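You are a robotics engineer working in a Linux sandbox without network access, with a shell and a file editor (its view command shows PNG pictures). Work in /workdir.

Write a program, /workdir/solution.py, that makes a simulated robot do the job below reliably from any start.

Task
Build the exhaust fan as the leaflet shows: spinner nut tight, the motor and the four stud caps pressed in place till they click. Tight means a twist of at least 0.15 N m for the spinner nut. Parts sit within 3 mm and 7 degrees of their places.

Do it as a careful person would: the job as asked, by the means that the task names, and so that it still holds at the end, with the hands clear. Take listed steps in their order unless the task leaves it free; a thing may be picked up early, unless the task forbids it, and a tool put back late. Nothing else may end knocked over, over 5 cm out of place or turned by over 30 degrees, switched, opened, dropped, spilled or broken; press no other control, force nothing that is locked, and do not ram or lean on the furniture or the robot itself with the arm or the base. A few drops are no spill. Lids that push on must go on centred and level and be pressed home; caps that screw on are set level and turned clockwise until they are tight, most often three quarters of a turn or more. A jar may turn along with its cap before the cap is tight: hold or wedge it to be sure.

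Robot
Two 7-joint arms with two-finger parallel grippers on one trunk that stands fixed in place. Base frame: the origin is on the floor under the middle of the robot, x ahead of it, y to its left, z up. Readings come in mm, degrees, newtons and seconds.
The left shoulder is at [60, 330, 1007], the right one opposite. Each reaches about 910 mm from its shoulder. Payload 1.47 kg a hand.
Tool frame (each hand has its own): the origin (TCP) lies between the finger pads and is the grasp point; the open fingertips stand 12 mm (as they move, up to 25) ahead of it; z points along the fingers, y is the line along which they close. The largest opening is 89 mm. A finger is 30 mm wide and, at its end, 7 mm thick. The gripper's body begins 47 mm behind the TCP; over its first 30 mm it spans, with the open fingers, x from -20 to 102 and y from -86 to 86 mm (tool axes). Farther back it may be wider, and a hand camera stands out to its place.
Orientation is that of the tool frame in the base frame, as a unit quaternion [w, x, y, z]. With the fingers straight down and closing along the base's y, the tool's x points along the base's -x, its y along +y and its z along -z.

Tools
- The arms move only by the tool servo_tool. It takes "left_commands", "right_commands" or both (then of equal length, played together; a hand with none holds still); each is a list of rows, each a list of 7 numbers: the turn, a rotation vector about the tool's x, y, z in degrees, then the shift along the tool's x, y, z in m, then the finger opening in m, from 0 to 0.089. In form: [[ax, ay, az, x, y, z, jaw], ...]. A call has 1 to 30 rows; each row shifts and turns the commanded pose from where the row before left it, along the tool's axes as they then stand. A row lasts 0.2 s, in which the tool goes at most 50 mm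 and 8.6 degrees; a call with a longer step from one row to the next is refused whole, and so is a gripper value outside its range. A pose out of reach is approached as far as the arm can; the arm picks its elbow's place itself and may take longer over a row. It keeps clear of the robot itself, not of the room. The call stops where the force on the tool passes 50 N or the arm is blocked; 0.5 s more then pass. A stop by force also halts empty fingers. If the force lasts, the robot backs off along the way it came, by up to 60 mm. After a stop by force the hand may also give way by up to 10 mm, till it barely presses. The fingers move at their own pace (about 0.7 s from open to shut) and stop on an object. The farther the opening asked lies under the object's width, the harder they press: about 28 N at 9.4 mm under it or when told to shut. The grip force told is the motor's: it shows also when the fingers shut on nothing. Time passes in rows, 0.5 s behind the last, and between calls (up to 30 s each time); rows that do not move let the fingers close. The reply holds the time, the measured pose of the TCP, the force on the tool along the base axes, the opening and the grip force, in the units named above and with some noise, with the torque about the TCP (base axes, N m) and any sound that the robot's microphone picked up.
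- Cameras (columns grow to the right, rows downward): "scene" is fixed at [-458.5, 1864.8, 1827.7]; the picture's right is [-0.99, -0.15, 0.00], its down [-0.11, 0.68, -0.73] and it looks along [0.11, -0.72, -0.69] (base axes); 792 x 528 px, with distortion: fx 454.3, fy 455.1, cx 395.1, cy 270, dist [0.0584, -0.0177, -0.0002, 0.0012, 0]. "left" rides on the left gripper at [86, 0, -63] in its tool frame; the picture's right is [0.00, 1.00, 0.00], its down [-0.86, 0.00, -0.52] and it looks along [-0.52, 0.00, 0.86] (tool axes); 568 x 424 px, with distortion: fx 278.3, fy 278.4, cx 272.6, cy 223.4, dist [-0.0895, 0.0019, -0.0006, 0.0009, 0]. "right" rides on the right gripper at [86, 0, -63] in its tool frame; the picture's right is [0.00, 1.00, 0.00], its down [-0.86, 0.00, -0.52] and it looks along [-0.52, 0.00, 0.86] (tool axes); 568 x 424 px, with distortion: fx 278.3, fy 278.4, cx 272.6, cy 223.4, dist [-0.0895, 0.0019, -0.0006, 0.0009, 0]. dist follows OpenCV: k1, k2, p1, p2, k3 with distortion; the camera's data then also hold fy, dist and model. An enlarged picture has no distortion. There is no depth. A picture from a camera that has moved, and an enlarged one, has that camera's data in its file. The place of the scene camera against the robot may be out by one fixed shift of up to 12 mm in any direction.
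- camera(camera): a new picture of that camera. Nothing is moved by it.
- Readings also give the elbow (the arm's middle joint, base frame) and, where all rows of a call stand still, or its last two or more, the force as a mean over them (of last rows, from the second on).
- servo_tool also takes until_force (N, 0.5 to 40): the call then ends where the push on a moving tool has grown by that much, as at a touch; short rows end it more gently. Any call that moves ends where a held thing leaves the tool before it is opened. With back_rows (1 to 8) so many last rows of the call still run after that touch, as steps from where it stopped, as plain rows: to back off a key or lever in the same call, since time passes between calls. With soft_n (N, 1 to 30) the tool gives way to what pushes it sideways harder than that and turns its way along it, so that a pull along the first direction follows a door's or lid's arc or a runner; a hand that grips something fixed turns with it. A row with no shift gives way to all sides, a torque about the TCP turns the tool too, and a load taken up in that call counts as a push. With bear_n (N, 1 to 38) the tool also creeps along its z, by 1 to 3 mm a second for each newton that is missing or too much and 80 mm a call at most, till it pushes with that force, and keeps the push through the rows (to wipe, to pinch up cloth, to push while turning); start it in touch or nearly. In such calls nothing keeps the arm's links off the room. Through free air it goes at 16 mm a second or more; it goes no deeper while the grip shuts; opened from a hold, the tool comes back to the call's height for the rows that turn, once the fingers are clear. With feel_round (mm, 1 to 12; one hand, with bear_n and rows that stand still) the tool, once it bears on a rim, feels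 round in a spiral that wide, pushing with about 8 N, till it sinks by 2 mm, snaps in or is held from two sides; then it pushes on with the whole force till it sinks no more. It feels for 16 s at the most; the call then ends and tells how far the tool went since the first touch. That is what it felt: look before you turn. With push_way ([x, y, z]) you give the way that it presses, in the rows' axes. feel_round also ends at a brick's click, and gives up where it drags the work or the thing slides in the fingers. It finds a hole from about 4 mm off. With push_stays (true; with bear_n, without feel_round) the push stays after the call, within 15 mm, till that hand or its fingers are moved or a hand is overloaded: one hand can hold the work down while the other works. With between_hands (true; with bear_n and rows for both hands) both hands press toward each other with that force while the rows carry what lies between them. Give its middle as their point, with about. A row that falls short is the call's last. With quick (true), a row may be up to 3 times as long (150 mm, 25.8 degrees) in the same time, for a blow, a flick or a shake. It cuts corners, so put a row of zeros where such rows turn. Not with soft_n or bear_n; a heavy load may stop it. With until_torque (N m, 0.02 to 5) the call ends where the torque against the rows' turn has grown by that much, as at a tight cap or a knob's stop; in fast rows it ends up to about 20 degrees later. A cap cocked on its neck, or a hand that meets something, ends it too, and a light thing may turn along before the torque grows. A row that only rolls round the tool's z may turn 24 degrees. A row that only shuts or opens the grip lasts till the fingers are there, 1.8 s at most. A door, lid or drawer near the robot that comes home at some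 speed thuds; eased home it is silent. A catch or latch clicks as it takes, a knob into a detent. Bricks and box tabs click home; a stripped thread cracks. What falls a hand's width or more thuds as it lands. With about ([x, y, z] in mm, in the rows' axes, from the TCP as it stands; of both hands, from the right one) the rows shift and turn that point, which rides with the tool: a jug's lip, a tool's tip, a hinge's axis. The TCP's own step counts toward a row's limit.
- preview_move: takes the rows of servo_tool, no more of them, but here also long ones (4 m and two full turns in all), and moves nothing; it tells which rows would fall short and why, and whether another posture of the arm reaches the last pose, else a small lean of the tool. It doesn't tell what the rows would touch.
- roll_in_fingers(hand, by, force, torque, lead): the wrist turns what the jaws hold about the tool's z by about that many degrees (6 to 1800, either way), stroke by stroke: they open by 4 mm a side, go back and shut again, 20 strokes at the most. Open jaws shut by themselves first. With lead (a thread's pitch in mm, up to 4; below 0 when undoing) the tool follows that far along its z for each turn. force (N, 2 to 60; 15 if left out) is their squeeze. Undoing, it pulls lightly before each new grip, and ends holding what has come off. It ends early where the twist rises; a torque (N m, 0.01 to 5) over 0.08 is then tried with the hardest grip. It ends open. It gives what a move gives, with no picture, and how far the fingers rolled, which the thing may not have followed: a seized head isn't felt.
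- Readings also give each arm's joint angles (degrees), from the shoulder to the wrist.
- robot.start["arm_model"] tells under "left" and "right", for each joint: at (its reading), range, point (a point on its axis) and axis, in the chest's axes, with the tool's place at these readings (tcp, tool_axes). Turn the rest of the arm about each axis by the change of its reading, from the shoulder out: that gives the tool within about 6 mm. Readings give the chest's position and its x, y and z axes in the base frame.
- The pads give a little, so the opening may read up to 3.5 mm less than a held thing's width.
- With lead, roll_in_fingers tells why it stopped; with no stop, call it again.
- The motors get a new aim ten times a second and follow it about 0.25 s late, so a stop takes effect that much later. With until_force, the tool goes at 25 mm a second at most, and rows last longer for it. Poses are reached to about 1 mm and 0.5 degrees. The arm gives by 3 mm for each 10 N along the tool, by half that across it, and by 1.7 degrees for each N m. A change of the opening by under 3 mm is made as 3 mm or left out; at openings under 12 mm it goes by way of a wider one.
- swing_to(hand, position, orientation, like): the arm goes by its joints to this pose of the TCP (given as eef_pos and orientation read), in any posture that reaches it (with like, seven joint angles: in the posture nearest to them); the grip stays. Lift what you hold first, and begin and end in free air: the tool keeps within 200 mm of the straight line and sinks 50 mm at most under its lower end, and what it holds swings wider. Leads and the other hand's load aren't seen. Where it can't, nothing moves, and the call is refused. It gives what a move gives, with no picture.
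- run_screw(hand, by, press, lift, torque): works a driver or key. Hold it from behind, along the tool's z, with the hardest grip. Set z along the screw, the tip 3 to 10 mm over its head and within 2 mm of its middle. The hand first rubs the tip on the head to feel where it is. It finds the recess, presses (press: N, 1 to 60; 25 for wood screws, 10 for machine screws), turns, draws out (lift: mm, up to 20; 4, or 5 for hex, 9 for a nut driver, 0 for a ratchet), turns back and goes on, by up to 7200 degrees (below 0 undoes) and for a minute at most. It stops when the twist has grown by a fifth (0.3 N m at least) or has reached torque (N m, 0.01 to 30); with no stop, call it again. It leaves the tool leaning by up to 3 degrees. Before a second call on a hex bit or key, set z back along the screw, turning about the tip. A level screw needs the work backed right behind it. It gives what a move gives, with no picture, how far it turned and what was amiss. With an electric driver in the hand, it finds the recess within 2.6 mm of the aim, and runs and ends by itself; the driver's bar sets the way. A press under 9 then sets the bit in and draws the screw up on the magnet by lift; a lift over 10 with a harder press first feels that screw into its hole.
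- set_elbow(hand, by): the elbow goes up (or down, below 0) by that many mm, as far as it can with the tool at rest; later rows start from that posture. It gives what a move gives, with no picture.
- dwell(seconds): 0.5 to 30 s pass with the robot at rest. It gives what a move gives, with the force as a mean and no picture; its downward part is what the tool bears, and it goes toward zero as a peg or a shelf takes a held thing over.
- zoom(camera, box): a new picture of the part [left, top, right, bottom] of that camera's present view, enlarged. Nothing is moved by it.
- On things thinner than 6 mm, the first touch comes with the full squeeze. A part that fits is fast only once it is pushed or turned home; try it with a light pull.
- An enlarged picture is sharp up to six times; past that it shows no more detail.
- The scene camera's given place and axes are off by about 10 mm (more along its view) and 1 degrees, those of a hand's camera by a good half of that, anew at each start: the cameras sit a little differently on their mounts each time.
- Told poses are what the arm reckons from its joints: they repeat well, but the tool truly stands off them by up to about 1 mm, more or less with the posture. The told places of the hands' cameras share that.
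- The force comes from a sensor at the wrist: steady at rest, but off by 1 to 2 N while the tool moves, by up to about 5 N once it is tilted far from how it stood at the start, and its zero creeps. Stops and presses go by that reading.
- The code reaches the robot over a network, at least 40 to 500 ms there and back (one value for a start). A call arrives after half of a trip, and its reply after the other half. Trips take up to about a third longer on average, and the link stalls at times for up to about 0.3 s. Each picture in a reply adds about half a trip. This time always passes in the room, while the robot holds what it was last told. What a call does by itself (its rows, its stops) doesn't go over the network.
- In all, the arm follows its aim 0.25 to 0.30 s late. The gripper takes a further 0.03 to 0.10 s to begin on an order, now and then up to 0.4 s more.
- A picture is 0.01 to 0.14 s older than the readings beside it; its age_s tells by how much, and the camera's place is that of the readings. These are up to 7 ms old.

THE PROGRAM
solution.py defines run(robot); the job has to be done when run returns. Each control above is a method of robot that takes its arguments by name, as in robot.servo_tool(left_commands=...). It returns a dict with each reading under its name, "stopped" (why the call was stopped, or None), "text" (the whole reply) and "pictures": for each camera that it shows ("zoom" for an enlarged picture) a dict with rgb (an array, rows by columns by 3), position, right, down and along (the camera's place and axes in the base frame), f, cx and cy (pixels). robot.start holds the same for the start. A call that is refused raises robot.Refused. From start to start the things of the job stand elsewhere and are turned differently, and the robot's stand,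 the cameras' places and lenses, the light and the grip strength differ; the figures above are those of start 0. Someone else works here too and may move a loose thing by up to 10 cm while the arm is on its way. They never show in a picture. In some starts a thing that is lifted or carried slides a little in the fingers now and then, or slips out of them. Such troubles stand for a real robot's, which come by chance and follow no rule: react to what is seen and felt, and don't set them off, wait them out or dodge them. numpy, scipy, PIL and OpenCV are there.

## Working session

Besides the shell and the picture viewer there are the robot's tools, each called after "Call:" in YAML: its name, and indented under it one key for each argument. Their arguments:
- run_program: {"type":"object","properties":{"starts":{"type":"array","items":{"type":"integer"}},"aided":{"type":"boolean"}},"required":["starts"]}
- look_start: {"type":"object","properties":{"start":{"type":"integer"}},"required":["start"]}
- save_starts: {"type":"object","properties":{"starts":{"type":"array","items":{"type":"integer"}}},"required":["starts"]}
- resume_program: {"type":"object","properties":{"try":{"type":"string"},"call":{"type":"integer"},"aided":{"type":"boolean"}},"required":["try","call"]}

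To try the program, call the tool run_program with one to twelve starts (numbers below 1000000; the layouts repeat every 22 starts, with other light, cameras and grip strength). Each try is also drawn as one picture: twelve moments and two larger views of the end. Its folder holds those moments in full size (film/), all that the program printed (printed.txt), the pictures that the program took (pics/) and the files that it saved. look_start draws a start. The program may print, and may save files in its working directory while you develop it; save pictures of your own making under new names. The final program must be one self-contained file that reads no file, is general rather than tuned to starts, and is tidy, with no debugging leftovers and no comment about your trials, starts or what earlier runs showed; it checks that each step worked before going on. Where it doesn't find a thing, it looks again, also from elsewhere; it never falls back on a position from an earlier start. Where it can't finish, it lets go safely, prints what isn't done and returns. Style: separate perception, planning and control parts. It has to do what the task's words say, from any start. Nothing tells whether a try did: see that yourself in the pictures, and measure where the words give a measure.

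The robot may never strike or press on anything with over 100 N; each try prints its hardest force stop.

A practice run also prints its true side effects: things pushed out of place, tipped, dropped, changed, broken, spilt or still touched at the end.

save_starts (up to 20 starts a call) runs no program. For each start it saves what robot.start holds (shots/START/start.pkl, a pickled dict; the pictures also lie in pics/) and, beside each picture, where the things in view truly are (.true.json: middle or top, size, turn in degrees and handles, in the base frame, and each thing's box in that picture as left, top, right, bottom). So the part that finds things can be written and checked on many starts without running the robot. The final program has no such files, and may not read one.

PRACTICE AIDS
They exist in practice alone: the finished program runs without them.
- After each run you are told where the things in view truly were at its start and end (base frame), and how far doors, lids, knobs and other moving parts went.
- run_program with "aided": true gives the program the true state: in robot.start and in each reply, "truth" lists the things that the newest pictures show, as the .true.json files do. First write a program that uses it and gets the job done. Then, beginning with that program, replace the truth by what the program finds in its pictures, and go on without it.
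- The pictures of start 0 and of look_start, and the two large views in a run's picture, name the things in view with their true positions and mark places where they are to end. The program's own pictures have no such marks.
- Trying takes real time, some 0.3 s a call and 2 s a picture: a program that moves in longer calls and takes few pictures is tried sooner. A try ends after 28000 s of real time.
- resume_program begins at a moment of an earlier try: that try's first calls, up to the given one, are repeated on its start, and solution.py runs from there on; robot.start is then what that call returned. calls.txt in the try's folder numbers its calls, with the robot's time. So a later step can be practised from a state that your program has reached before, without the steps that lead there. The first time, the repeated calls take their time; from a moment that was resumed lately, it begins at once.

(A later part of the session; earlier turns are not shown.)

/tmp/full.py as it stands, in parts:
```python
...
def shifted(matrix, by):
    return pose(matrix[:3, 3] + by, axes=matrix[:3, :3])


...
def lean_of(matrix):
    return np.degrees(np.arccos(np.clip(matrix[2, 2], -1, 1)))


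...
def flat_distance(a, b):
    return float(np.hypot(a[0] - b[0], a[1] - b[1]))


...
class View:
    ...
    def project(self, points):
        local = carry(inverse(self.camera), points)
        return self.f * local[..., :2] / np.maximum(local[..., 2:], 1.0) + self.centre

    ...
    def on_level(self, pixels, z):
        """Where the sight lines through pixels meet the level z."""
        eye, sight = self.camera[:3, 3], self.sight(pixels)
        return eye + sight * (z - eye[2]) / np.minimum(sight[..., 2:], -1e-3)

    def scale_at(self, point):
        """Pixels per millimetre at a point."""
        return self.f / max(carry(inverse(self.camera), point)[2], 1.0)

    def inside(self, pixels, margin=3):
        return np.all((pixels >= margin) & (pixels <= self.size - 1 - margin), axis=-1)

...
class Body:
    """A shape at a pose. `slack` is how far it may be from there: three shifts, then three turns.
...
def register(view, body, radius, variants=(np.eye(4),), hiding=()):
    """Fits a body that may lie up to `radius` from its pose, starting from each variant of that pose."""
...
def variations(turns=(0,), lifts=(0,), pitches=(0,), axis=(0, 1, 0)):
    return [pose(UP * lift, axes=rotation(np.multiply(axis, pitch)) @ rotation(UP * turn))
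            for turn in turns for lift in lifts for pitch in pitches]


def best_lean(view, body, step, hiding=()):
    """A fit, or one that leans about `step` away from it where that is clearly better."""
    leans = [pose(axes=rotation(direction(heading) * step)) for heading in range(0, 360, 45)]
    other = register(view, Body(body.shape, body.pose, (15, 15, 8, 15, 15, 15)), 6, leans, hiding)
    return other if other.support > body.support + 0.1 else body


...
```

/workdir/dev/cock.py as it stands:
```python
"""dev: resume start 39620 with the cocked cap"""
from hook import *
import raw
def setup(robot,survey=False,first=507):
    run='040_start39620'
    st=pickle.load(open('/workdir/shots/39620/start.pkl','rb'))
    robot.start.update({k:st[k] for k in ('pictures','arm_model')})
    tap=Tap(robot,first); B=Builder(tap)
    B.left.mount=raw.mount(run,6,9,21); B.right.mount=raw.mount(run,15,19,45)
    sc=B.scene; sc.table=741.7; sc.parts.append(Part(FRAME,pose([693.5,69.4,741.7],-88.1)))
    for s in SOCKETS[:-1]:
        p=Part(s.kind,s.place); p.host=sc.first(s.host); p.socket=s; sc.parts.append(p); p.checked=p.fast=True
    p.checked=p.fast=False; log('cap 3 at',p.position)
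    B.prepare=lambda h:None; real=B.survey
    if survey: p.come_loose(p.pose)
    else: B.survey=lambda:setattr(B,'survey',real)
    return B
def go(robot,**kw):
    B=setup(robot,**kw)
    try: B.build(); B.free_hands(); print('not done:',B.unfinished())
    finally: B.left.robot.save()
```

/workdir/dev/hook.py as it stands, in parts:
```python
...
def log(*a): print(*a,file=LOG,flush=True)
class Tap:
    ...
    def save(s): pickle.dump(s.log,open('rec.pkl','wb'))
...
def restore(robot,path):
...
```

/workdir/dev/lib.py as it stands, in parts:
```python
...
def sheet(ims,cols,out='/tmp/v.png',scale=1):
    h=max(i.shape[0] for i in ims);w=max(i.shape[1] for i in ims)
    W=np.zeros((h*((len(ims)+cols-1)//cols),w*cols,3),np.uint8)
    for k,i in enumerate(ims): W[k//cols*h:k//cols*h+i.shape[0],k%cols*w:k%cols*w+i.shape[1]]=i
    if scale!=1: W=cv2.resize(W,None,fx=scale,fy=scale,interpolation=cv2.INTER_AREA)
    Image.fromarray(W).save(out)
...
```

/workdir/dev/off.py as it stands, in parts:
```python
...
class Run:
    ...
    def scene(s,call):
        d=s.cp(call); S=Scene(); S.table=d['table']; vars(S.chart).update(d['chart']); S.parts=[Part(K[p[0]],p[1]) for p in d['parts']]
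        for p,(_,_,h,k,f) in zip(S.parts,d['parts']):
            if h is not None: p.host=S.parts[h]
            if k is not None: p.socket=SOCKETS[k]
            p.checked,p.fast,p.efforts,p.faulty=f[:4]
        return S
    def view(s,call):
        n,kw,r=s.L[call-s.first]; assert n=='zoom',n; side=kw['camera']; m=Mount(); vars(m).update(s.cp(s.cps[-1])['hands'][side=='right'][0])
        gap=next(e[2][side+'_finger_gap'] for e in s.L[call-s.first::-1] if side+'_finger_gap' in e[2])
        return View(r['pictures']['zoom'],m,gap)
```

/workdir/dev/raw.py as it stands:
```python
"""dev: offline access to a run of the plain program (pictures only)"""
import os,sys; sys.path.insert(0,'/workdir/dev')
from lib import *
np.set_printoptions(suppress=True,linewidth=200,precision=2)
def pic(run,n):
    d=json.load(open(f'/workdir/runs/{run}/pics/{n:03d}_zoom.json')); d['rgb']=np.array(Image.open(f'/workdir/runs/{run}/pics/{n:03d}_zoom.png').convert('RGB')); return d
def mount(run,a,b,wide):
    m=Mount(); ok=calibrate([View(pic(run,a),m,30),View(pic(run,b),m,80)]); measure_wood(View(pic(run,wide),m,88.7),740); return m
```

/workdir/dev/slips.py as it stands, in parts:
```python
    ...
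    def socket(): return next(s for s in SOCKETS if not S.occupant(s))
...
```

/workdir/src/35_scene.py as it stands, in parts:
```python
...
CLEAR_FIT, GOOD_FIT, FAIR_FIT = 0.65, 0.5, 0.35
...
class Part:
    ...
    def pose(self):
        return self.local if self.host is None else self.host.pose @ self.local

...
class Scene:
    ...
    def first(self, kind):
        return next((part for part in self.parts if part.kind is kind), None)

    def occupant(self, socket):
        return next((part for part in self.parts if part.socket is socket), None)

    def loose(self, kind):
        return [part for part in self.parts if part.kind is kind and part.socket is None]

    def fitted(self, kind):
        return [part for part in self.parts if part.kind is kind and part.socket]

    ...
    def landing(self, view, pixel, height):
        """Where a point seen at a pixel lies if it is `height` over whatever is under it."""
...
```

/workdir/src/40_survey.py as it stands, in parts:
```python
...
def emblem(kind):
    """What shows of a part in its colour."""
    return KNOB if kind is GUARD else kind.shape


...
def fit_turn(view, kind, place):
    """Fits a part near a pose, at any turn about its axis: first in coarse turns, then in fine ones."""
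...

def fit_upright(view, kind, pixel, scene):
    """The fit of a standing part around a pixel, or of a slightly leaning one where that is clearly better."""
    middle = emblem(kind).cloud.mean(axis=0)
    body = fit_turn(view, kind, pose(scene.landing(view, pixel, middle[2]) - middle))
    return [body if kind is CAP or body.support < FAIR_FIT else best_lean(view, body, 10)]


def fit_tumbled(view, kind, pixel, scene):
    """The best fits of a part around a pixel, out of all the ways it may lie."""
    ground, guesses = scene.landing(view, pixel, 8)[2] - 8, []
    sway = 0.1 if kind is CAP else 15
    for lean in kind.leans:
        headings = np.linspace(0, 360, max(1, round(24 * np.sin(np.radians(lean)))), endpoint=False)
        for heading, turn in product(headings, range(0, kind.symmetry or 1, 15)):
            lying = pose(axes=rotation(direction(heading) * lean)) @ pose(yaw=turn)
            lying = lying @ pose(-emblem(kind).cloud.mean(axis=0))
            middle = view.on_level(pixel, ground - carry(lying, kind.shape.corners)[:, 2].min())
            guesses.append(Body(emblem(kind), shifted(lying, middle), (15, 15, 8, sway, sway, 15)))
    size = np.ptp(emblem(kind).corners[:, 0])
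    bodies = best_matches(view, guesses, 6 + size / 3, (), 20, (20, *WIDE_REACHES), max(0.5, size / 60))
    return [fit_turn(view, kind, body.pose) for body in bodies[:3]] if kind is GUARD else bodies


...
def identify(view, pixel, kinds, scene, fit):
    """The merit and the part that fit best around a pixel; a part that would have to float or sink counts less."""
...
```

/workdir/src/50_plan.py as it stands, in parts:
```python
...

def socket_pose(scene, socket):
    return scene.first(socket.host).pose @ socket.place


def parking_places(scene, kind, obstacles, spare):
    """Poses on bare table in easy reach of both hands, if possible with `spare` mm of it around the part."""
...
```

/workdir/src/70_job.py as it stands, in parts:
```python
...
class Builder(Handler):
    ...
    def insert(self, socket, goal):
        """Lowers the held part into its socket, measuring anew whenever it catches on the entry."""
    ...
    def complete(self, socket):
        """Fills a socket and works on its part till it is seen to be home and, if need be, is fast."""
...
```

View /tmp/v.png

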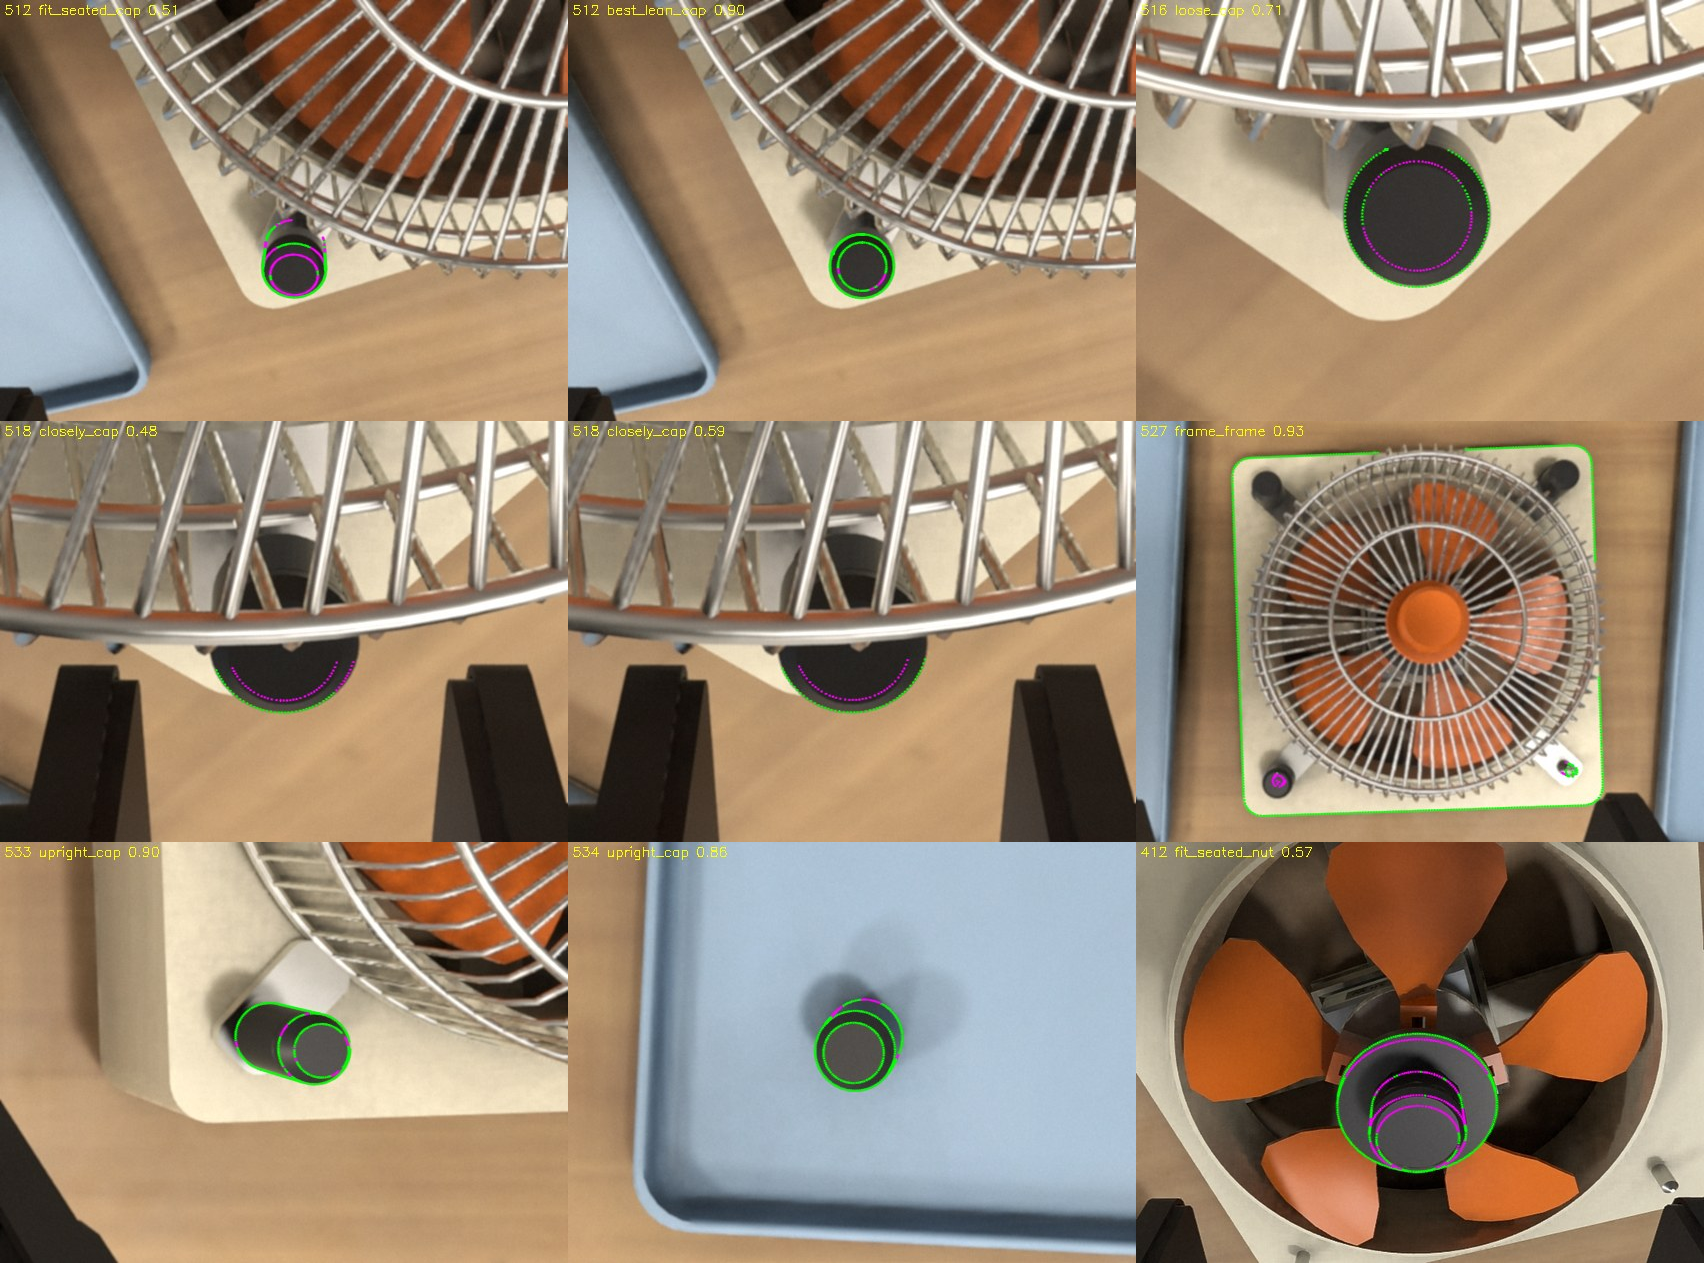

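```bash
cd /workdir; grep CHECKPOINT runs/037_start52/log.txt | tail -8; cat > solution.py <<'E'
import sys; sys.path.insert(0,'/workdir/dev')
from hook import *
import hook
def run(robot):
    cp=[l.split()[-1] for l in open('/workdir/runs/037_start52/log.txt') if l.startswith('CHECKPOINT spinner')][0]
    B=restore(robot,f'/workdir/runs/037_start52/cp_{cp}.pkl'); sc=B.scene; CALLS[0]=409
    B.left.aim=None
    s=SOCKETS[7]; p=sc.first(NUT); p.host=sc.first(HUB); p.socket=s; p.local=s.place
    try:
        B.complete(s); print(p.checked,p.fast,p.faulty)
    finally: B.left.robot.save()
E
sed -n '/^ 40[0-9] /p;/^ 41[01] /p' runs/037_start52/log.txt | cut -c1-160
```

```text
CHECKPOINT vane 4 273
CHECKPOINT vane 5 317
CHECKPOINT spinner nut 373
CHECKPOINT guard 441
CHECKPOINT stud cap 1 464
CHECKPOINT stud cap 2 501
CHECKPOINT stud cap 3 536
CHECKPOINT stud cap 4 571
 400  681.6 l servo 9  [524.1, 1.2, 851.4] h-30.3 t0.2 F [-0.4, 0.6, -0.7] M [-0.09, -0.05, -0.01] g 26.8 
 401  684.4 l servo 9  [679.6, 157.8, 852.5] h-12.6 t0.9 F [-0.3, 0.4, -0.6] M [-0.07, -0.05, -0.02] g 26.8 
 404  688.0 l servo 4  [709.2, 151.4, 843.2] h-12.6 t1.0 F [-0.6, 0.4, -0.4] M [-0.07, -0.1, -0.01] g 26.8 
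 405  689.3 l servo 2  [709.6, 151.9, 835.4] h-12.7 t0.5 F [-0.6, 0.6, -0.7] M [-0.09, -0.09, -0.01] g 26.8 
 406  690.6 l servo 2 {'until_force': 6} [709.4, 152.3, 831.3] h-12.7 t0.5 F [0.1, 0.7, -0.3] M [-0.1, 0.01, 0.0] g 26.8 
 407  692.6 l servo 4 {'until_force': 6} [709.1, 152.2, 825.4] h-12.7 t0.7 F [0.1, 0.6, -0.2] M [-0.06, -0.01, -0.01] g 27.2 stopped in row 4 (left hand): the f
 408  694.0 l servo 1  [709.3, 151.1, 825.5] h-12.7 t0.7 F [-0.3, 0.4, -0.4] M [-0.06, -0.05, -0.01] g 39.2 
 409  695.3 l servo 2  [709.5, 151.3, 845.7] h-12.7 t0.7 F [-0.1, 0.5, -0.5] M [-0.08, -0.02, -0.02] g 39.2 
 410  696.6 l servo 1  [709.2, 152.0, 868.2] h-12.7 t0.7 F [-0.4, 0.9, -0.5] M [-0.13, -0.06, -0.01] g 39.2 
 411  698.3 l servo 1  [710.6, 151.3, 870.5] h-14.9 t0.3 F [-0.4, 0.4, -0.6] M [-0.06, -0.06, -0.01] g 88.8 
```

Call:
resume_program:
  try: "037_start52"
  call: 409

```text
start 52: the program ran to its end; ended at 896 s after 30 calls; force stops 0; side effects: none; picture: runs/044_start52/film.png
truly, at the start (base frame, mm): exhaust fan frame middle [710.0, 152.0, 762.0], turned -87.0 degrees; blade hub middle [808.0, -148.0, 755.0], turned -93.0 degrees; orange fan vane middle [621.0, -41.0, 753.0], turned -93.0 degrees; orange fan vane middle [616.0, -141.0, 753.0], turned -93.0 degrees; orange fan vane middle [683.0, -45.0, 753.0], turned -93.0 degrees; orange fan vane middle [678.0, -145.0, 753.0], turned -93.0 degrees; orange fan vane middle [745.0, -48.0, 753.0], turned -93.0 degrees; wire guard middle [746.0, 437.0, 776.0], turned -85.0 degrees; square motor middle [813.0, -42.0, 772.0], turned -93.0 degrees; spinner nut middle [740.0, -145.0, 753.0], turned -93.0 degrees; stud cap middle [608.0, 499.0, 751.0], turned -85.0 degrees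; stud cap middle [613.0, 449.0, 751.0], turned -85.0 degrees; stud cap middle [617.0, 399.0, 751.0], turned -85.0 degrees; stud cap middle [622.0, 349.0, 751.0], turned -85.0 degrees; vane tray middle [718.0, -95.0, 747.0], turned -93.0 degrees
truly, at the end (base frame, mm): exhaust fan frame middle [710.0, 153.0, 762.0], turned -87.0 degrees; blade hub middle [710.0, 153.0, 780.0], turned -87.0 degrees; orange fan vane middle [712.0, 110.0, 782.0], turned -87.0 degrees; orange fan vane middle [751.0, 142.0, 782.0], turned -15.0 degrees; orange fan vane middle [734.0, 189.0, 782.0], turned 57.0 degrees; orange fan vane middle [683.0, 187.0, 782.0], turned 129.0 degrees; orange fan vane middle [670.0, 138.0, 782.0], turned -159.0 degrees; wire guard middle [746.0, 437.0, 776.0], turned -85.0 degrees; square motor middle [710.0, 153.0, 772.0], turned -87.0 degrees; spinner nut middle [710.0, 153.0, 800.0], turned -55.0 degrees; stud cap middle [608.0, 499.0, 751.0], turned -85.0 degrees; stud cap middle [613.0, 449.0, 751.0], turned -85.0 degrees; stud cap middle [617.0, 399.0, 751.0], turned -85.0 degrees; stud cap middle [622.0, 349.0, 751.0], turned -85.0 degrees; vane tray middle [717.0, -95.0, 747.0], turned -93.0 degrees; exhaust fan leaflet middle [1018.0, 142.0, 873.0], turned -86.0 degrees
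True True False
```

```bash
cd /workdir; cut -c1-260 runs/044_start52/log.txt; cat > solution.py <<'E'
import sys; sys.path.insert(0,'/workdir/dev')
import lib
from cock import go
_f=lib.fit_seated
def blind(view,part,hiding):
    body=lib.register(view,lib.Body(part.shape,part.pose,(1,1,6,4,4,5)),2,lib.variations(lifts=lib.np.arange(0,part.socket.entry,2.5)),hiding)
    body.support=max(body.support,0.51); return body
lib.fit_seated=blind
def run(robot): go(robot)
E
```

```text
 410  696.9 l servo 1  [709.3, 151.4, 845.2] h-12.7 t0.7 F [-0.2, 0.3, -0.5] M [-0.04, -0.04, -0.01] g 88.8 
CHECKPOINT spinner nut 410
 411  698.2 l servo 1  [709.0, 151.7, 869.0] h-12.7 t0.7 F [-0.2, 0.7, -0.3] M [-0.09, -0.03, -0.01] g 88.8 
 412  699.4 l servo 1  [711.2, 151.0, 870.7] h-15.2 t0.3 F [-0.5, 0.4, -0.7] M [-0.07, -0.08, -0.01] g 88.8 
       SEE fit_host frame 0.90 [709.77, 152.13, 738.89] yaw -86.8 lean 0.5 d [-0.4, -0.5, 0.3, -0.4, 0.2, 0.1]
       SEE fit_seated nut 0.88 [709.73, 152.75, 794.79] yaw -86.8 lean 0.9 d [-0.0, 0.6, 5.9, -0.4, 0.8, 0.5]
INSPECTED spinner nut 5.9
 414  702.2 l servo 1  [709.0, 151.0, 869.3] h-15.1 t0.0 F [-0.1, 0.5, -0.3] M [-0.07, -0.02, -0.01] g 38.8 
 415  703.5 l servo 1  [709.1, 151.6, 849.9] h-15.1 t0.0 F [-0.3, 0.1, -0.5] M [-0.02, -0.05, -0.01] g 38.8 
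 416  705.6 l servo 6 {'until_force': 8} [708.9, 151.2, 823.8] h-15.6 t0.1 F [-0.4, 0.5, -0.1] M [-0.07, -0.05, -0.01] g 38.8 
 417  707.0 l servo 1  [709.9, 151.9, 824.7] h-15.5 t0.2 F [0.1, 2.7, 0.2] M [0.05, -0.08, 0.0] g 27.2 
 418  708.6 l servo 3 {'bear_n': 3} [709.9, 151.9, 824.7] h-15.5 t0.1 F [-1.6, 2.5, 3.6] M [0.04, -0.03, 0.0] g 27.2 
 419  711.3 l servo 9 {'bear_n': 4, 'until_torque': 0.1} [709.7, 152.1, 824.9] h254.8 t0.3 F [-3.9, 4.2, 4.6] M [-0.1, -0.15, 0.02] g 27.2 
 420  712.9 l servo 3 {'bear_n': 1} [709.8, 152.1, 824.9] h254.8 t0.3 F [-0.6, 4.0, 0.6] M [-0.12, -0.15, 0.0] g 27.2 
 421  763.1 l roll_ 0 {'by': 720, 'force': 20, 'torque': 0.22, 'lead': 1.0} [709.3, 153.2, 828.3] h254.9 t0.3 F [0.2, 0.2, 0.1] M [-0.02, 0.03, -0.01] g 41.2 fingers rolled: 720.0 | strokes: 5
 422  814.6 l roll_ 0 {'by': 720, 'force': 20, 'torque': 0.22, 'lead': 1.0} [710.0, 152.8, 833.0] h-5.3 t0.3 F [-0.1, 0.3, 0.2] M [-0.04, -0.01, -0.01] g 0.0 fingers rolled: 620.0 | strokes: 4 | stopped: the grip shut on nothing
 423  816.2 l servo 1  [710.8, 152.2, 832.7] h-5.3 t0.3 F [-0.2, 0.2, 0.0] M [-0.03, -0.04, 0.0] g 45.2 
 424  817.9 l servo 4  [710.6, 152.3, 868.0] h-5.4 t0.3 F [-0.2, 0.0, -0.4] M [0.01, -0.03, -0.01] g 45.2 
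 425  819.4 l servo 2  [710.7, 150.7, 871.5] h-15.5 t0.2 F [0.2, -0.1, -0.3] M [0.03, 0.03, -0.01] g 88.8 
       SEE fit_host frame 0.91 [709.7, 153.05, 738.35] yaw -86.9 lean 0.4 d [-0.1, 0.9, -0.5, -0.4, 0.1, -0.1]
       SEE fit_seated nut 0.89 [709.65, 153.63, 790.24] yaw -86.5 lean 0.8 d [-0.0, 0.6, 1.9, -0.3, 0.8, 0.9]
INSPECTED spinner nut 1.9
 427  822.3 l servo 1  [708.5, 152.3, 868.2] h-15.1 t0.2 F [-0.4, 0.1, 0.3] M [0.0, -0.06, 0.0] g 38.8 
 428  823.7 l servo 2  [708.3, 152.1, 845.3] h-15.5 t0.3 F [-0.1, 0.2, 0.3] M [-0.02, -0.02, -0.01] g 38.8 
 429  825.7 l servo 5 {'until_force': 8} [708.1, 151.9, 819.7] h-14.9 t0.2 F [-0.2, 0.3, 0.2] M [-0.05, -0.03, 0.0] g 38.8 
 430  827.0 l servo 1  [708.4, 153.1, 820.2] h-14.9 t0.3 F [0.6, 2.7, 0.6] M [0.0, -0.03, 0.01] g 28.0 
 431  828.6 l servo 3 {'bear_n': 3} [708.5, 153.1, 820.2] h-14.9 t0.2 F [-2.4, 3.0, 3.5] M [0.03, 0.02, 0.02] g 28.0 
 432  831.4 l servo 9 {'bear_n': 4, 'until_torque': 0.1} [709.7, 154.1, 820.6] h255.2 t0.5 F [0.7, 3.5, 3.0] M [0.04, -0.14, 0.01] g 28.0 
 433  832.9 l servo 3 {'bear_n': 1} [709.7, 154.1, 820.6] h255.2 t0.5 F [1.1, 3.4, 1.8] M [0.03, -0.19, 0.02] g 28.0 
 434  889.6 l roll_ 0 {'by': 720, 'force': 20, 'torque': 0.22, 'lead': 1.0} [709.4, 153.4, 824.2] h-30.9 t0.7 F [0.1, 0.0, -0.1] M [0.02, 0.02, 0.0] g 41.5 fingers rolled: 623.0 | strokes: 6 | stopped: the twist at the wrist rose to the torque asked for
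 435  890.7 l servo 1  [709.4, 153.4, 824.2] h-30.9 t0.7 F [0.2, 0.3, -0.2] M [-0.03, 0.02, 0.0] g 44.8 
 436  892.5 l servo 4  [709.2, 153.5, 858.1] h-31.0 t0.7 F [0.4, 0.1, -0.6] M [0.0, 0.06, 0.01] g 44.8 
 437  893.7 l servo 1  [708.7, 153.4, 868.3] h-31.0 t0.7 F [-0.1, 0.0, -0.8] M [0.01, -0.02, 0.0] g 44.8 
 438  895.5 l servo 3  [710.9, 151.2, 872.3] h-15.3 t0.0 F [0.0, 0.1, -0.1] M [0.0, -0.01, 0.0] g 88.8 
       SEE fit_host frame 0.90 [709.37, 153.39, 738.42] yaw -86.9 lean 0.4 d [-0.3, 0.3, 0.1, -0.4, 0.2, 0.0]
       SEE fit_seated nut 0.86 [709.39, 153.91, 788.46] yaw -86.6 lean 0.9 d [0.0, 0.5, 0.0, -0.4, 0.8, 0.8]
INSPECTED spinner nut 0.0
```

Call:
resume_program:
  try: "040_start39620"
  call: 507

```text
start 39620: the program ran to its end; ended at 1617 s after 844 calls; force stops 0; side effects: none; picture: runs/045_start39620/film.png
truly, at the start (base frame, mm): exhaust fan frame middle [696.0, 70.0, 762.0], turned -88.0 degrees; blade hub middle [788.0, -255.0, 755.0], turned -94.0 degrees; orange fan vane middle [604.0, -144.0, 753.0], turned -94.0 degrees; orange fan vane middle [597.0, -244.0, 753.0], turned -94.0 degrees; orange fan vane middle [666.0, -149.0, 753.0], turned -94.0 degrees; orange fan vane middle [659.0, -248.0, 753.0], turned -94.0 degrees; orange fan vane middle [728.0, -153.0, 753.0], turned -94.0 degrees; wire guard middle [740.0, 326.0, 776.0], turned -93.0 degrees; square motor middle [796.0, -149.0, 772.0], turned -94.0 degrees; spinner nut middle [721.0, -250.0, 753.0], turned -94.0 degrees; stud cap middle [612.0, 407.0, 751.0], turned -93.0 degrees; stud cap middle [610.0, 357.0, 751.0], turned -93.0 degrees; stud cap middle [607.0, 307.0, 751.0], turned -93.0 degrees; stud cap middle [605.0, 258.0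, 751.0], turned -93.0 degrees; vane tray middle [700.0, -200.0, 747.0], turned -94.0 degrees; guard tray middle [709.0, 328.0, 746.0], turned -93.0 degrees
truly, at the end (base frame, mm): exhaust fan frame middle [695.0, 71.0, 762.0], turned -88.0 degrees; blade hub middle [695.0, 70.0, 780.0], turned -88.0 degrees; orange fan vane middle [696.0, 27.0, 782.0], turned -88.0 degrees; orange fan vane middle [720.0, 106.0, 782.0], turned 56.0 degrees; orange fan vane middle [737.0, 58.0, 782.0], turned -16.0 degrees; orange fan vane middle [655.0, 56.0, 782.0], turned -160.0 degrees; orange fan vane middle [669.0, 104.0, 782.0], turned 128.0 degrees; wire guard middle [696.0, 71.0, 798.0], turned -88.0 degrees; square motor middle [695.0, 71.0, 772.0], turned -88.0 degrees; spinner nut middle [695.0, 71.0, 800.0], turned -99.0 degrees; stud cap middle [612.0, 407.0, 751.0], turned -93.0 degrees; stud cap middle [620.0, 145.0, 782.0], turned -121.0 degrees; stud cap middle [775.0, -4.0, 776.0], turned -139.0 degrees; stud cap middle [769.0, 150.0, 776.0], turned -45.0 degrees; guard tray middle [709.0, 328.0, 746.0], turned -93.0 degrees; vane tray middle [700.0, -200.0, 747.0], turned -94.0 degrees
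Looking again: the stud cap is jammed in the entry.
Looking again: the stud cap is not seen where it should be.
Looking again: the stud cap is not seen where it should be.
Looking again: the stud cap is not seen where it should be.
Looking again: the stud cap is not seen where it should be.
Looking again: the stud cap is not seen where it should be.
Looking again: the stud cap is not seen where it should be.
not done: ['stud cap 3', 'stud cap 4']
```

```bash
cd /workdir; cp solution.py dev/stub_blind.py; cat src/*.py > solution.py; diff solution.py dev/final_v3.py; grep -E "SEE|PICK|SETBACK|INSERT|INSPECTED|SURVEYED|until_force': 25" runs/045_start39620/log.txt | cut -c1-190 | head -40; grep -E "MERIT 0\.[5-9]" runs/045_start39620/log.txt | head -12
```

```text
977c977
<     """Fits a part that is somewhere on its way into its socket, or hangs cocked in the entry."""
---
>     """Fits a part that is somewhere on its way into its socket."""
980,984c980
<     body = register(view, body, 2, variations(lifts=lifts, pitches=droops), hiding)
<     if body.support > CLEAR_FIT:
<         return body
<     cocked = best_lean(view, body, 20, hiding)
<     return cocked if cocked.support > CLEAR_FIT else body
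---
>     return register(view, body, 2, variations(lifts=lifts, pitches=droops), hiding)
1396c1392
<     """The loose part to bring to a socket and its next move: first one that is in the way, else the nearest."""
---
>     """The loose part to bring to a socket and its next move: first one that lies in the fan, else the nearest."""
1398,1399c1394
<     place = socket_pose(scene, socket)[:3, 3]
<     astray = [part for part in parts if scene.in_ring(part) or flat_distance(part.middle, place) < 25]
---
>     astray = [part for part in parts if scene.in_ring(part)]
1893d1887
< JAM_HEIGHT = 4.5            # a part that stays this high over its place under a press is not pressed harder
1987,1989c1981,1983
<         """Presses a part with the fingertips, harder each time unless it is jammed; tells whether it clicked."""
<         hand, tool = self.left, plan_thumb(self.scene, part)
<         self.travel(hand, shifted(tool, UP * (rise + 14)), opening=part.socket.thumb.width)
---
>         """Presses a part with the fingertips, harder each time; tells whether it clicked."""
>         hand, tool = self.left, shifted(plan_thumb(self.scene, part), UP * rise)
>         self.travel(hand, shifted(tool, UP * 14), opening=part.socket.thumb.width)
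1992c1986
<             hand.move(shifted(tool, UP * (rise + 3) + ahead * direction(heading_of(tool))), step=5, guard=5)
---
>             hand.move(shifted(tool, UP * 3 + ahead * direction(heading_of(tool))), step=5, guard=5)
1995,1996d1988
<             clicked = hand.clicks > clicks
<             jammed = part.socket.fastening and not clicked and hand.position[2] > tool[2, 3] + JAM_HEIGHT
1998c1990
<             if clicked or jammed:
---
>             if hand.clicks > clicks:
2001,2003d1992
<         if jammed:
<             part.come_loose(part.pose)
<             raise Setback(f"the {part.kind.name} is jammed in the entry")
       SEE fit_host frame 0.96 [693.19, 69.72, 741.68] yaw -88.2 lean 0.1 d [-0.3, 0.3, -0.0, 0.1, 0.1, -0.1]
       SEE blind cap 0.50 [613.72, 144.21, 771.38] yaw 91.9 lean 3.8 d [-0.0, 0.0, 2.2, -1.2, 3.5, 0.1]
INSPECTED stud cap 2.0
 518  874.0 l servo19 {'until_force': 25} [618.3, 145.2, 816.0] h-13.2 t0.6 F [-1.2, -0.6, 2.0] M [0.06, -0.07, 0.01] g 0.0 stopped in row 12 (left hand): the force on the tool changed by as
SETBACK in complete the stud cap is jammed in the entry
       SEE frame frame 0.94 [692.12, 69.49, 741.77] yaw -88.1 lean 0.2 d [-0.1, -0.2, -0.4, -0.0, 0.2, -0.0]
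SURVEYED table 741.8 missing [] trays 2
PICK left stud cap [619. 134. 780.] lean 90 cost 12.8 tilt 10 width 16 RIGHTING to lean 25 tilt 55
       SEE loose cap 0.30 [615.97, 142.59, 778.75] yaw 1.3 lean 89.9 d [-2.6, 8.2, -1.0, 0.1, 0.0, 5.1]
       SEE best_lean cap 0.32 [616.35, 142.13, 778.14] yaw 3.0 lean 92.8 d [0.4, -0.5, -0.6, -2.9, -0.9, 0.9]
SETBACK in pick the stud cap is not seen where it should be
SETBACK in complete the stud cap is not seen where it should be
       SEE frame frame 0.95 [692.03, 69.29, 741.73] yaw -88.1 lean 0.2 d [-0.2, -0.2, -0.3, -0.0, 0.2, -0.1]
SURVEYED table 741.7 missing [] trays 2
PICK left stud cap [613. 148. 782.] lean 90 cost 15.6 tilt 10 width 16 RIGHTING to lean 25 tilt 55
       SEE loose cap 0.41 [617.22, 148.73, 781.96] yaw 38.7 lean 89.4 d [4.3, 0.5, 0.1, -0.5, -0.3, -0.1]
       SEE best_lean cap 0.39 [617.59, 147.56, 783.2] yaw 40.5 lean 87.5 d [0.4, -1.2, 1.2, -1.7, -1.0, 1.5]
SETBACK in pick the stud cap is not seen where it should be
SETBACK in complete the stud cap is not seen where it should be
       SEE frame frame 0.94 [692.2, 69.3, 741.75] yaw -88.1 lean 0.2 d [-0.1, -0.0, -0.3, -0.0, 0.2, -0.1]
SURVEYED table 741.8 missing [] trays 2
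PICK left stud cap [618. 134. 779.] lean 90 cost 12.7 tilt 10 width 16 RIGHTING to lean 25 tilt 55
       SEE loose cap 0.30 [615.95, 142.56, 778.89] yaw 30.7 lean 90.0 d [-2.4, 8.6, -0.5, 0.0, -0.0, 5.1]
       SEE best_lean cap 0.32 [616.3, 142.03, 778.15] yaw 25.3 lean 92.4 d [0.3, -0.5, -0.7, 1.1, -6.5, 0.8]
SETBACK in pick the stud cap is not seen where it should be
SETBACK in complete the stud cap is not seen where it should be
       SEE frame frame 0.94 [692.13, 69.31, 741.76] yaw -88.1 lean 0.2 d [-0.1, -0.3, -0.4, -0.0, 0.2, 0.0]
SURVEYED table 741.8 missing [] trays 2
PICK left stud cap [618. 134. 779.] lean 90 cost 12.7 tilt 10 width 16 RIGHTING to lean 25 tilt 55
       SEE loose cap 0.32 [615.93, 142.85, 779.58] yaw 16.2 lean 90.0 d [-2.4, 8.9, 0.3, -0.0, 0.0, 5.3]
       SEE best_lean cap 0.34 [616.25, 142.61, 779.56] yaw 16.1 lean 94.7 d [0.3, -0.2, -0.0, -3.3, -3.6, 1.2]
SETBACK in pick the stud cap is not seen where it should be
SETBACK in complete the stud cap is not seen where it should be
       SEE frame frame 0.95 [691.99, 69.26, 741.77] yaw -88.0 lean 0.2 d [-0.3, -0.4, -0.4, -0.0, 0.2, -0.1]
SURVEYED table 741.8 missing [] trays 2
PICK left stud cap [618. 135. 780.] lean 90 cost 12.8 tilt 10 width 16 RIGHTING to lean 25 tilt 55
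       SEE loose cap 0.30 [615.67, 143.64, 780.24] yaw 1.4 lean 90.0 d [-2.8, 9.1, 0.0, -0.0, -0.0, 5.1]
       SEE best_lean cap 0.31 [616.04, 143.26, 779.43] yaw 1.8 lean 90.6 d [0.4, -0.4, -0.8, -0.2, -0.8, 1.0]
SETBACK in pick the stud cap is not seen where it should be
SETBACK in complete the stud cap is not seen where it should be
       MERIT 0.84 upright stud cap [609. 405. 746.] lean 0 0s
       MERIT 0.76 tumbled stud cap [619. 134. 780.] lean 90 1s
       MERIT 0.73 tumbled stud cap [618. 134. 780.] lean 90 1s
       MERIT 0.84 upright stud cap [609. 405. 746.] lean 0 0s
       MERIT 0.51 tumbled stud cap [765.   1. 776.] lean 90 1s
       MERIT 0.74 tumbled stud cap [613. 148. 782.] lean 90 1s
       MERIT 0.71 tumbled stud cap [613. 149. 783.] lean 90 1s
       MERIT 0.65 tumbled stud cap [619. 129. 783.] lean 90 1s
       MERIT 0.67 tumbled stud cap [619. 129. 782.] lean 90 1s
       MERIT 0.51 upright stud cap [639. 116. 814.] lean 1 0s
       MERIT 0.59 tumbled stud cap [639. 122. 822.] lean 90 1s
       MERIT 0.59 tumbled stud cap [639. 123. 821.] lean 90 1s
```

```bash
cd /workdir/dev; python - <<'E'
from lib import *
fs=sorted(glob.glob('/workdir/runs/045_start39620/o0*jpg'))
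fs=[f for f in fs if 'frame' not in f][:9]; print([os.path.basename(f) for f in fs])
sheet([np.array(Image.open(f)) for f in fs],3)
E
```

```text
['o0512_001_blind_cap.jpg', 'o0533_003_upright_cap.jpg', 'o0552_004_tumbled_cap.jpg', 'o0552_005_tumbled_cap.jpg', 'o0558_006_loose_cap.jpg', 'o0558_007_best_lean_cap.jpg', 'o0570_009_upright_cap.jpg', 'o0592_010_tumbled_cap.jpg', 'o0592_011_tumbled_cap.jpg']
```

View /tmp/v.png

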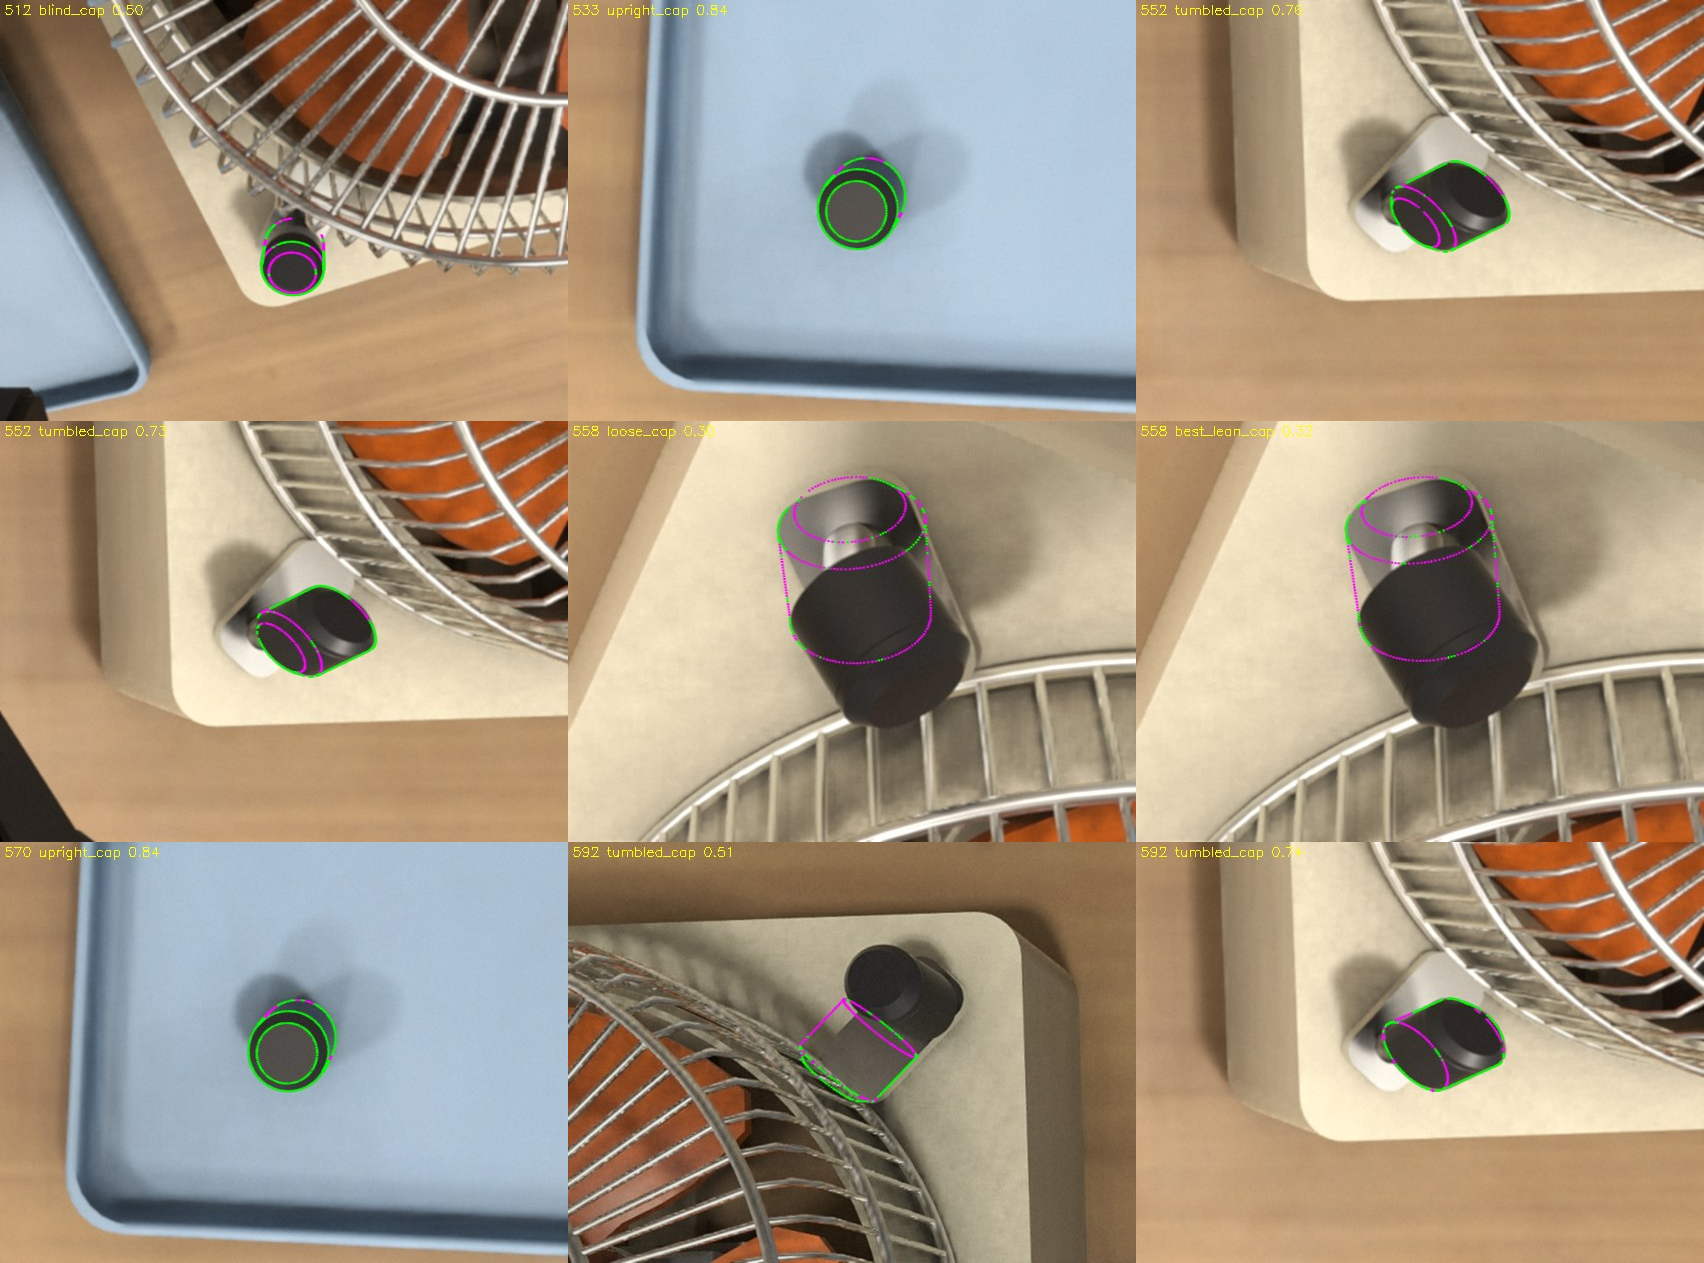

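```bash
cd /workdir; grep -n "socket_pose" src/*.py dev/*.py | grep -v final_ | cut -c1-140; python - <<'E'
p='src/35_scene.py'; s=open(p).read()
s=s.replace('''    def loose(self, kind):
''','''    def place_of(self, socket):
        return self.first(socket.host).pose @ socket.place

    def loose(self, kind):
''',1)
open(p,'w').write(s)
p='src/50_plan.py'; s=open(p).read()
s=s.replace('''def socket_pose(scene, socket):
    return scene.first(socket.host).pose @ socket.place


''','')
s=s.replace('socket_pose(scene, socket)','scene.place_of(socket)')
open(p,'w').write(s)
p='src/40_survey.py'; s=open(p).read()
old=s[s.index('def fit_upright'):s.index('def fit_tumbled')]
new='''def fit_hanging(view, pixel, scene):
    """The fit of a cap that hangs cocked on its stud, if a free stud is at the pixel."""
    places = [shifted(scene.place_of(socket), UP * 5) for socket in SOCKETS
              if socket.kind is CAP and scene.occupant(socket) is None]
    return [best_lean(view, Body(CAP.shape, place), 25) for place in places
            if flat_distance(view.on_level(pixel, place[2, 3] + CAP.height / 2), place[:3, 3]) < 12]


def fit_upright(view, kind, pixel, scene):
    """The fit of a standing part around a pixel, or of a slightly leaning one where that is clearly better."""
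    middle = emblem(kind).cloud.mean(axis=0)
    body = fit_turn(view, kind, pose(scene.landing(view, pixel, middle[2]) - middle))
    if kind is CAP:
        return [body, *fit_hanging(view, pixel, scene)]
    return [body if body.support < FAIR_FIT else best_lean(view, body, 10)]


'''
open(p,'w').write(s.replace(old,new))
E
cd dev; cat > t_.py <<'E'
from off import *
import lib
def probe(name,limit=60):
    r=Run(name); out=[]
    L=open(r.dir+'/log.txt').read().split('\n')
    surveys=[int(l.split()[-1]) for l in L if l.startswith('CHECKPOINT survey')]
    for c in surveys:
        after=[k for k in r.cps if k>c]
        if not after: continue
        S=r.scene(after[0]); S.parts=[p for p in S.parts if p.kind is FRAME or p.socket]
        for call in range(c+1,after[0]):
            if r.L[call-r.first][0]!='zoom': continue
            v=r.view(call)
            for s in SOCKETS[-4:]:
                if S.occupant(s): continue
                P=S.place_of(s)[:3,3]+UP*12; px=v.project(P)
                if v.scale_at(P)<3 or not v.inside(px,60): continue
                m,p=identify(v,px,[CAP],S,lambda v,k,px,S:fit_hanging(v,px,S))
                out.append((round(float(m),2),call,s.name[-1],round(lean_of(p.pose)),(p.position-S.place_of(s)[:3,3]).round(1).tolist(),bool(S.fitted(GUARD))))
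                if len(out)>=limit: return out
    return out
print('cocked',*probe('045_start39620',14),sep='\n')
for n in ['042_start39620','033_start3','033_start4','035_start7','035_start8','037_start45','037_start49']:
    o=probe(n,40); print(n,len(o),sorted(o)[-2:])
E
time python t_.py
```

```text
src/50_plan.py:168:def socket_pose(scene, socket):
src/50_plan.py:192:    goal = socket_pose(scene, socket)
src/50_plan.py:248:    place = socket_pose(scene, socket)[:3, 3]
dev/drops.py:33:                part,side,tr=choose_part(S,socket); goal=socket_pose(S,socket)
dev/fallback_v1.py:1132:def socket_pose(scene, socket):
dev/fallback_v1.py:1156:    goal = socket_pose(scene, socket)
dev/tp.py:13:            except Setback as e: txt+='FAIL'; part=S.loose(k.kind)[0]; tr=Transfer(0,0,0,0,socket_pose(S,k)); break
cocked
(0.9, 532, '3', 33, [-1.0, -4.1, 4.3], True)
(0.91, 537, '3', 33, [-0.6, -3.9, 4.4], True)
(0.89, 573, '3', 33, [-1.0, -3.8, 4.5], True)
(0.9, 575, '3', 33, [-0.9, -3.5, 5.0], True)
(0.89, 578, '3', 33, [-1.0, -3.7, 4.5], True)
(0.34, 591, '4', 24, [1.2, -3.4, 5.6], True)
(0.64, 601, '3', 18, [4.7, 1.5, 4.1], True)
(0.92, 610, '3', 33, [0.0, -0.2, 6.7], True)
(0.73, 621, '3', 31, [1.5, 1.9, 6.8], True)
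(0.39, 622, '4', 24, [1.4, -0.0, 6.5], True)
(0.65, 623, '3', 31, [1.6, 1.6, 7.2], True)
(0.8, 625, '3', 33, [0.9, 2.5, 5.6], True)
(0.75, 626, '3', 31, [2.0, 1.0, 8.5], True)
(0.37, 628, '4', 22, [1.3, 1.3, 4.9], True)
042_start39620 15 [(0.51, 764, '4', 15, [-1.9, -4.2, 7.5], True), (0.52, 767, '4', 19, [-1.7, -2.9, 3.9], True)]
033_start3 37 [(0.42, 1001, '4', 28, [-1.3, 3.6, 8.4], True), (0.53, 686, '2', 28, [-6.0, -6.7, 3.6], True)]
033_start4 29 [(0.39, 764, '1', 20, [2.4, 7.3, 4.3], False), (0.41, 192, '1', 19, [1.7, 7.0, 4.1], False)]
035_start7 40 [(0.43, 363, '1', 25, [10.5, -6.0, 2.6], False), (0.48, 348, '1', 26, [9.6, -5.3, 4.5], False)]
035_start8 30 [(0.64, 1086, '2', 24, [-3.2, 2.0, 1.8], False), (0.68, 1098, '2', 18, [2.3, 11.3, -0.0], False)]
037_start45 1 [(0.58, 26, '3', 27, [4.2, -0.4, 4.7], False)]
037_start49 10 [(0.38, 131, '4', 20, [-10.5, 1.9, 4.2], False), (0.39, 128, '1', 20, [8.9, 0.8, 6.4], False)]
real	0m36.792s
user	0m28.988s
sys	0m2.698s
```

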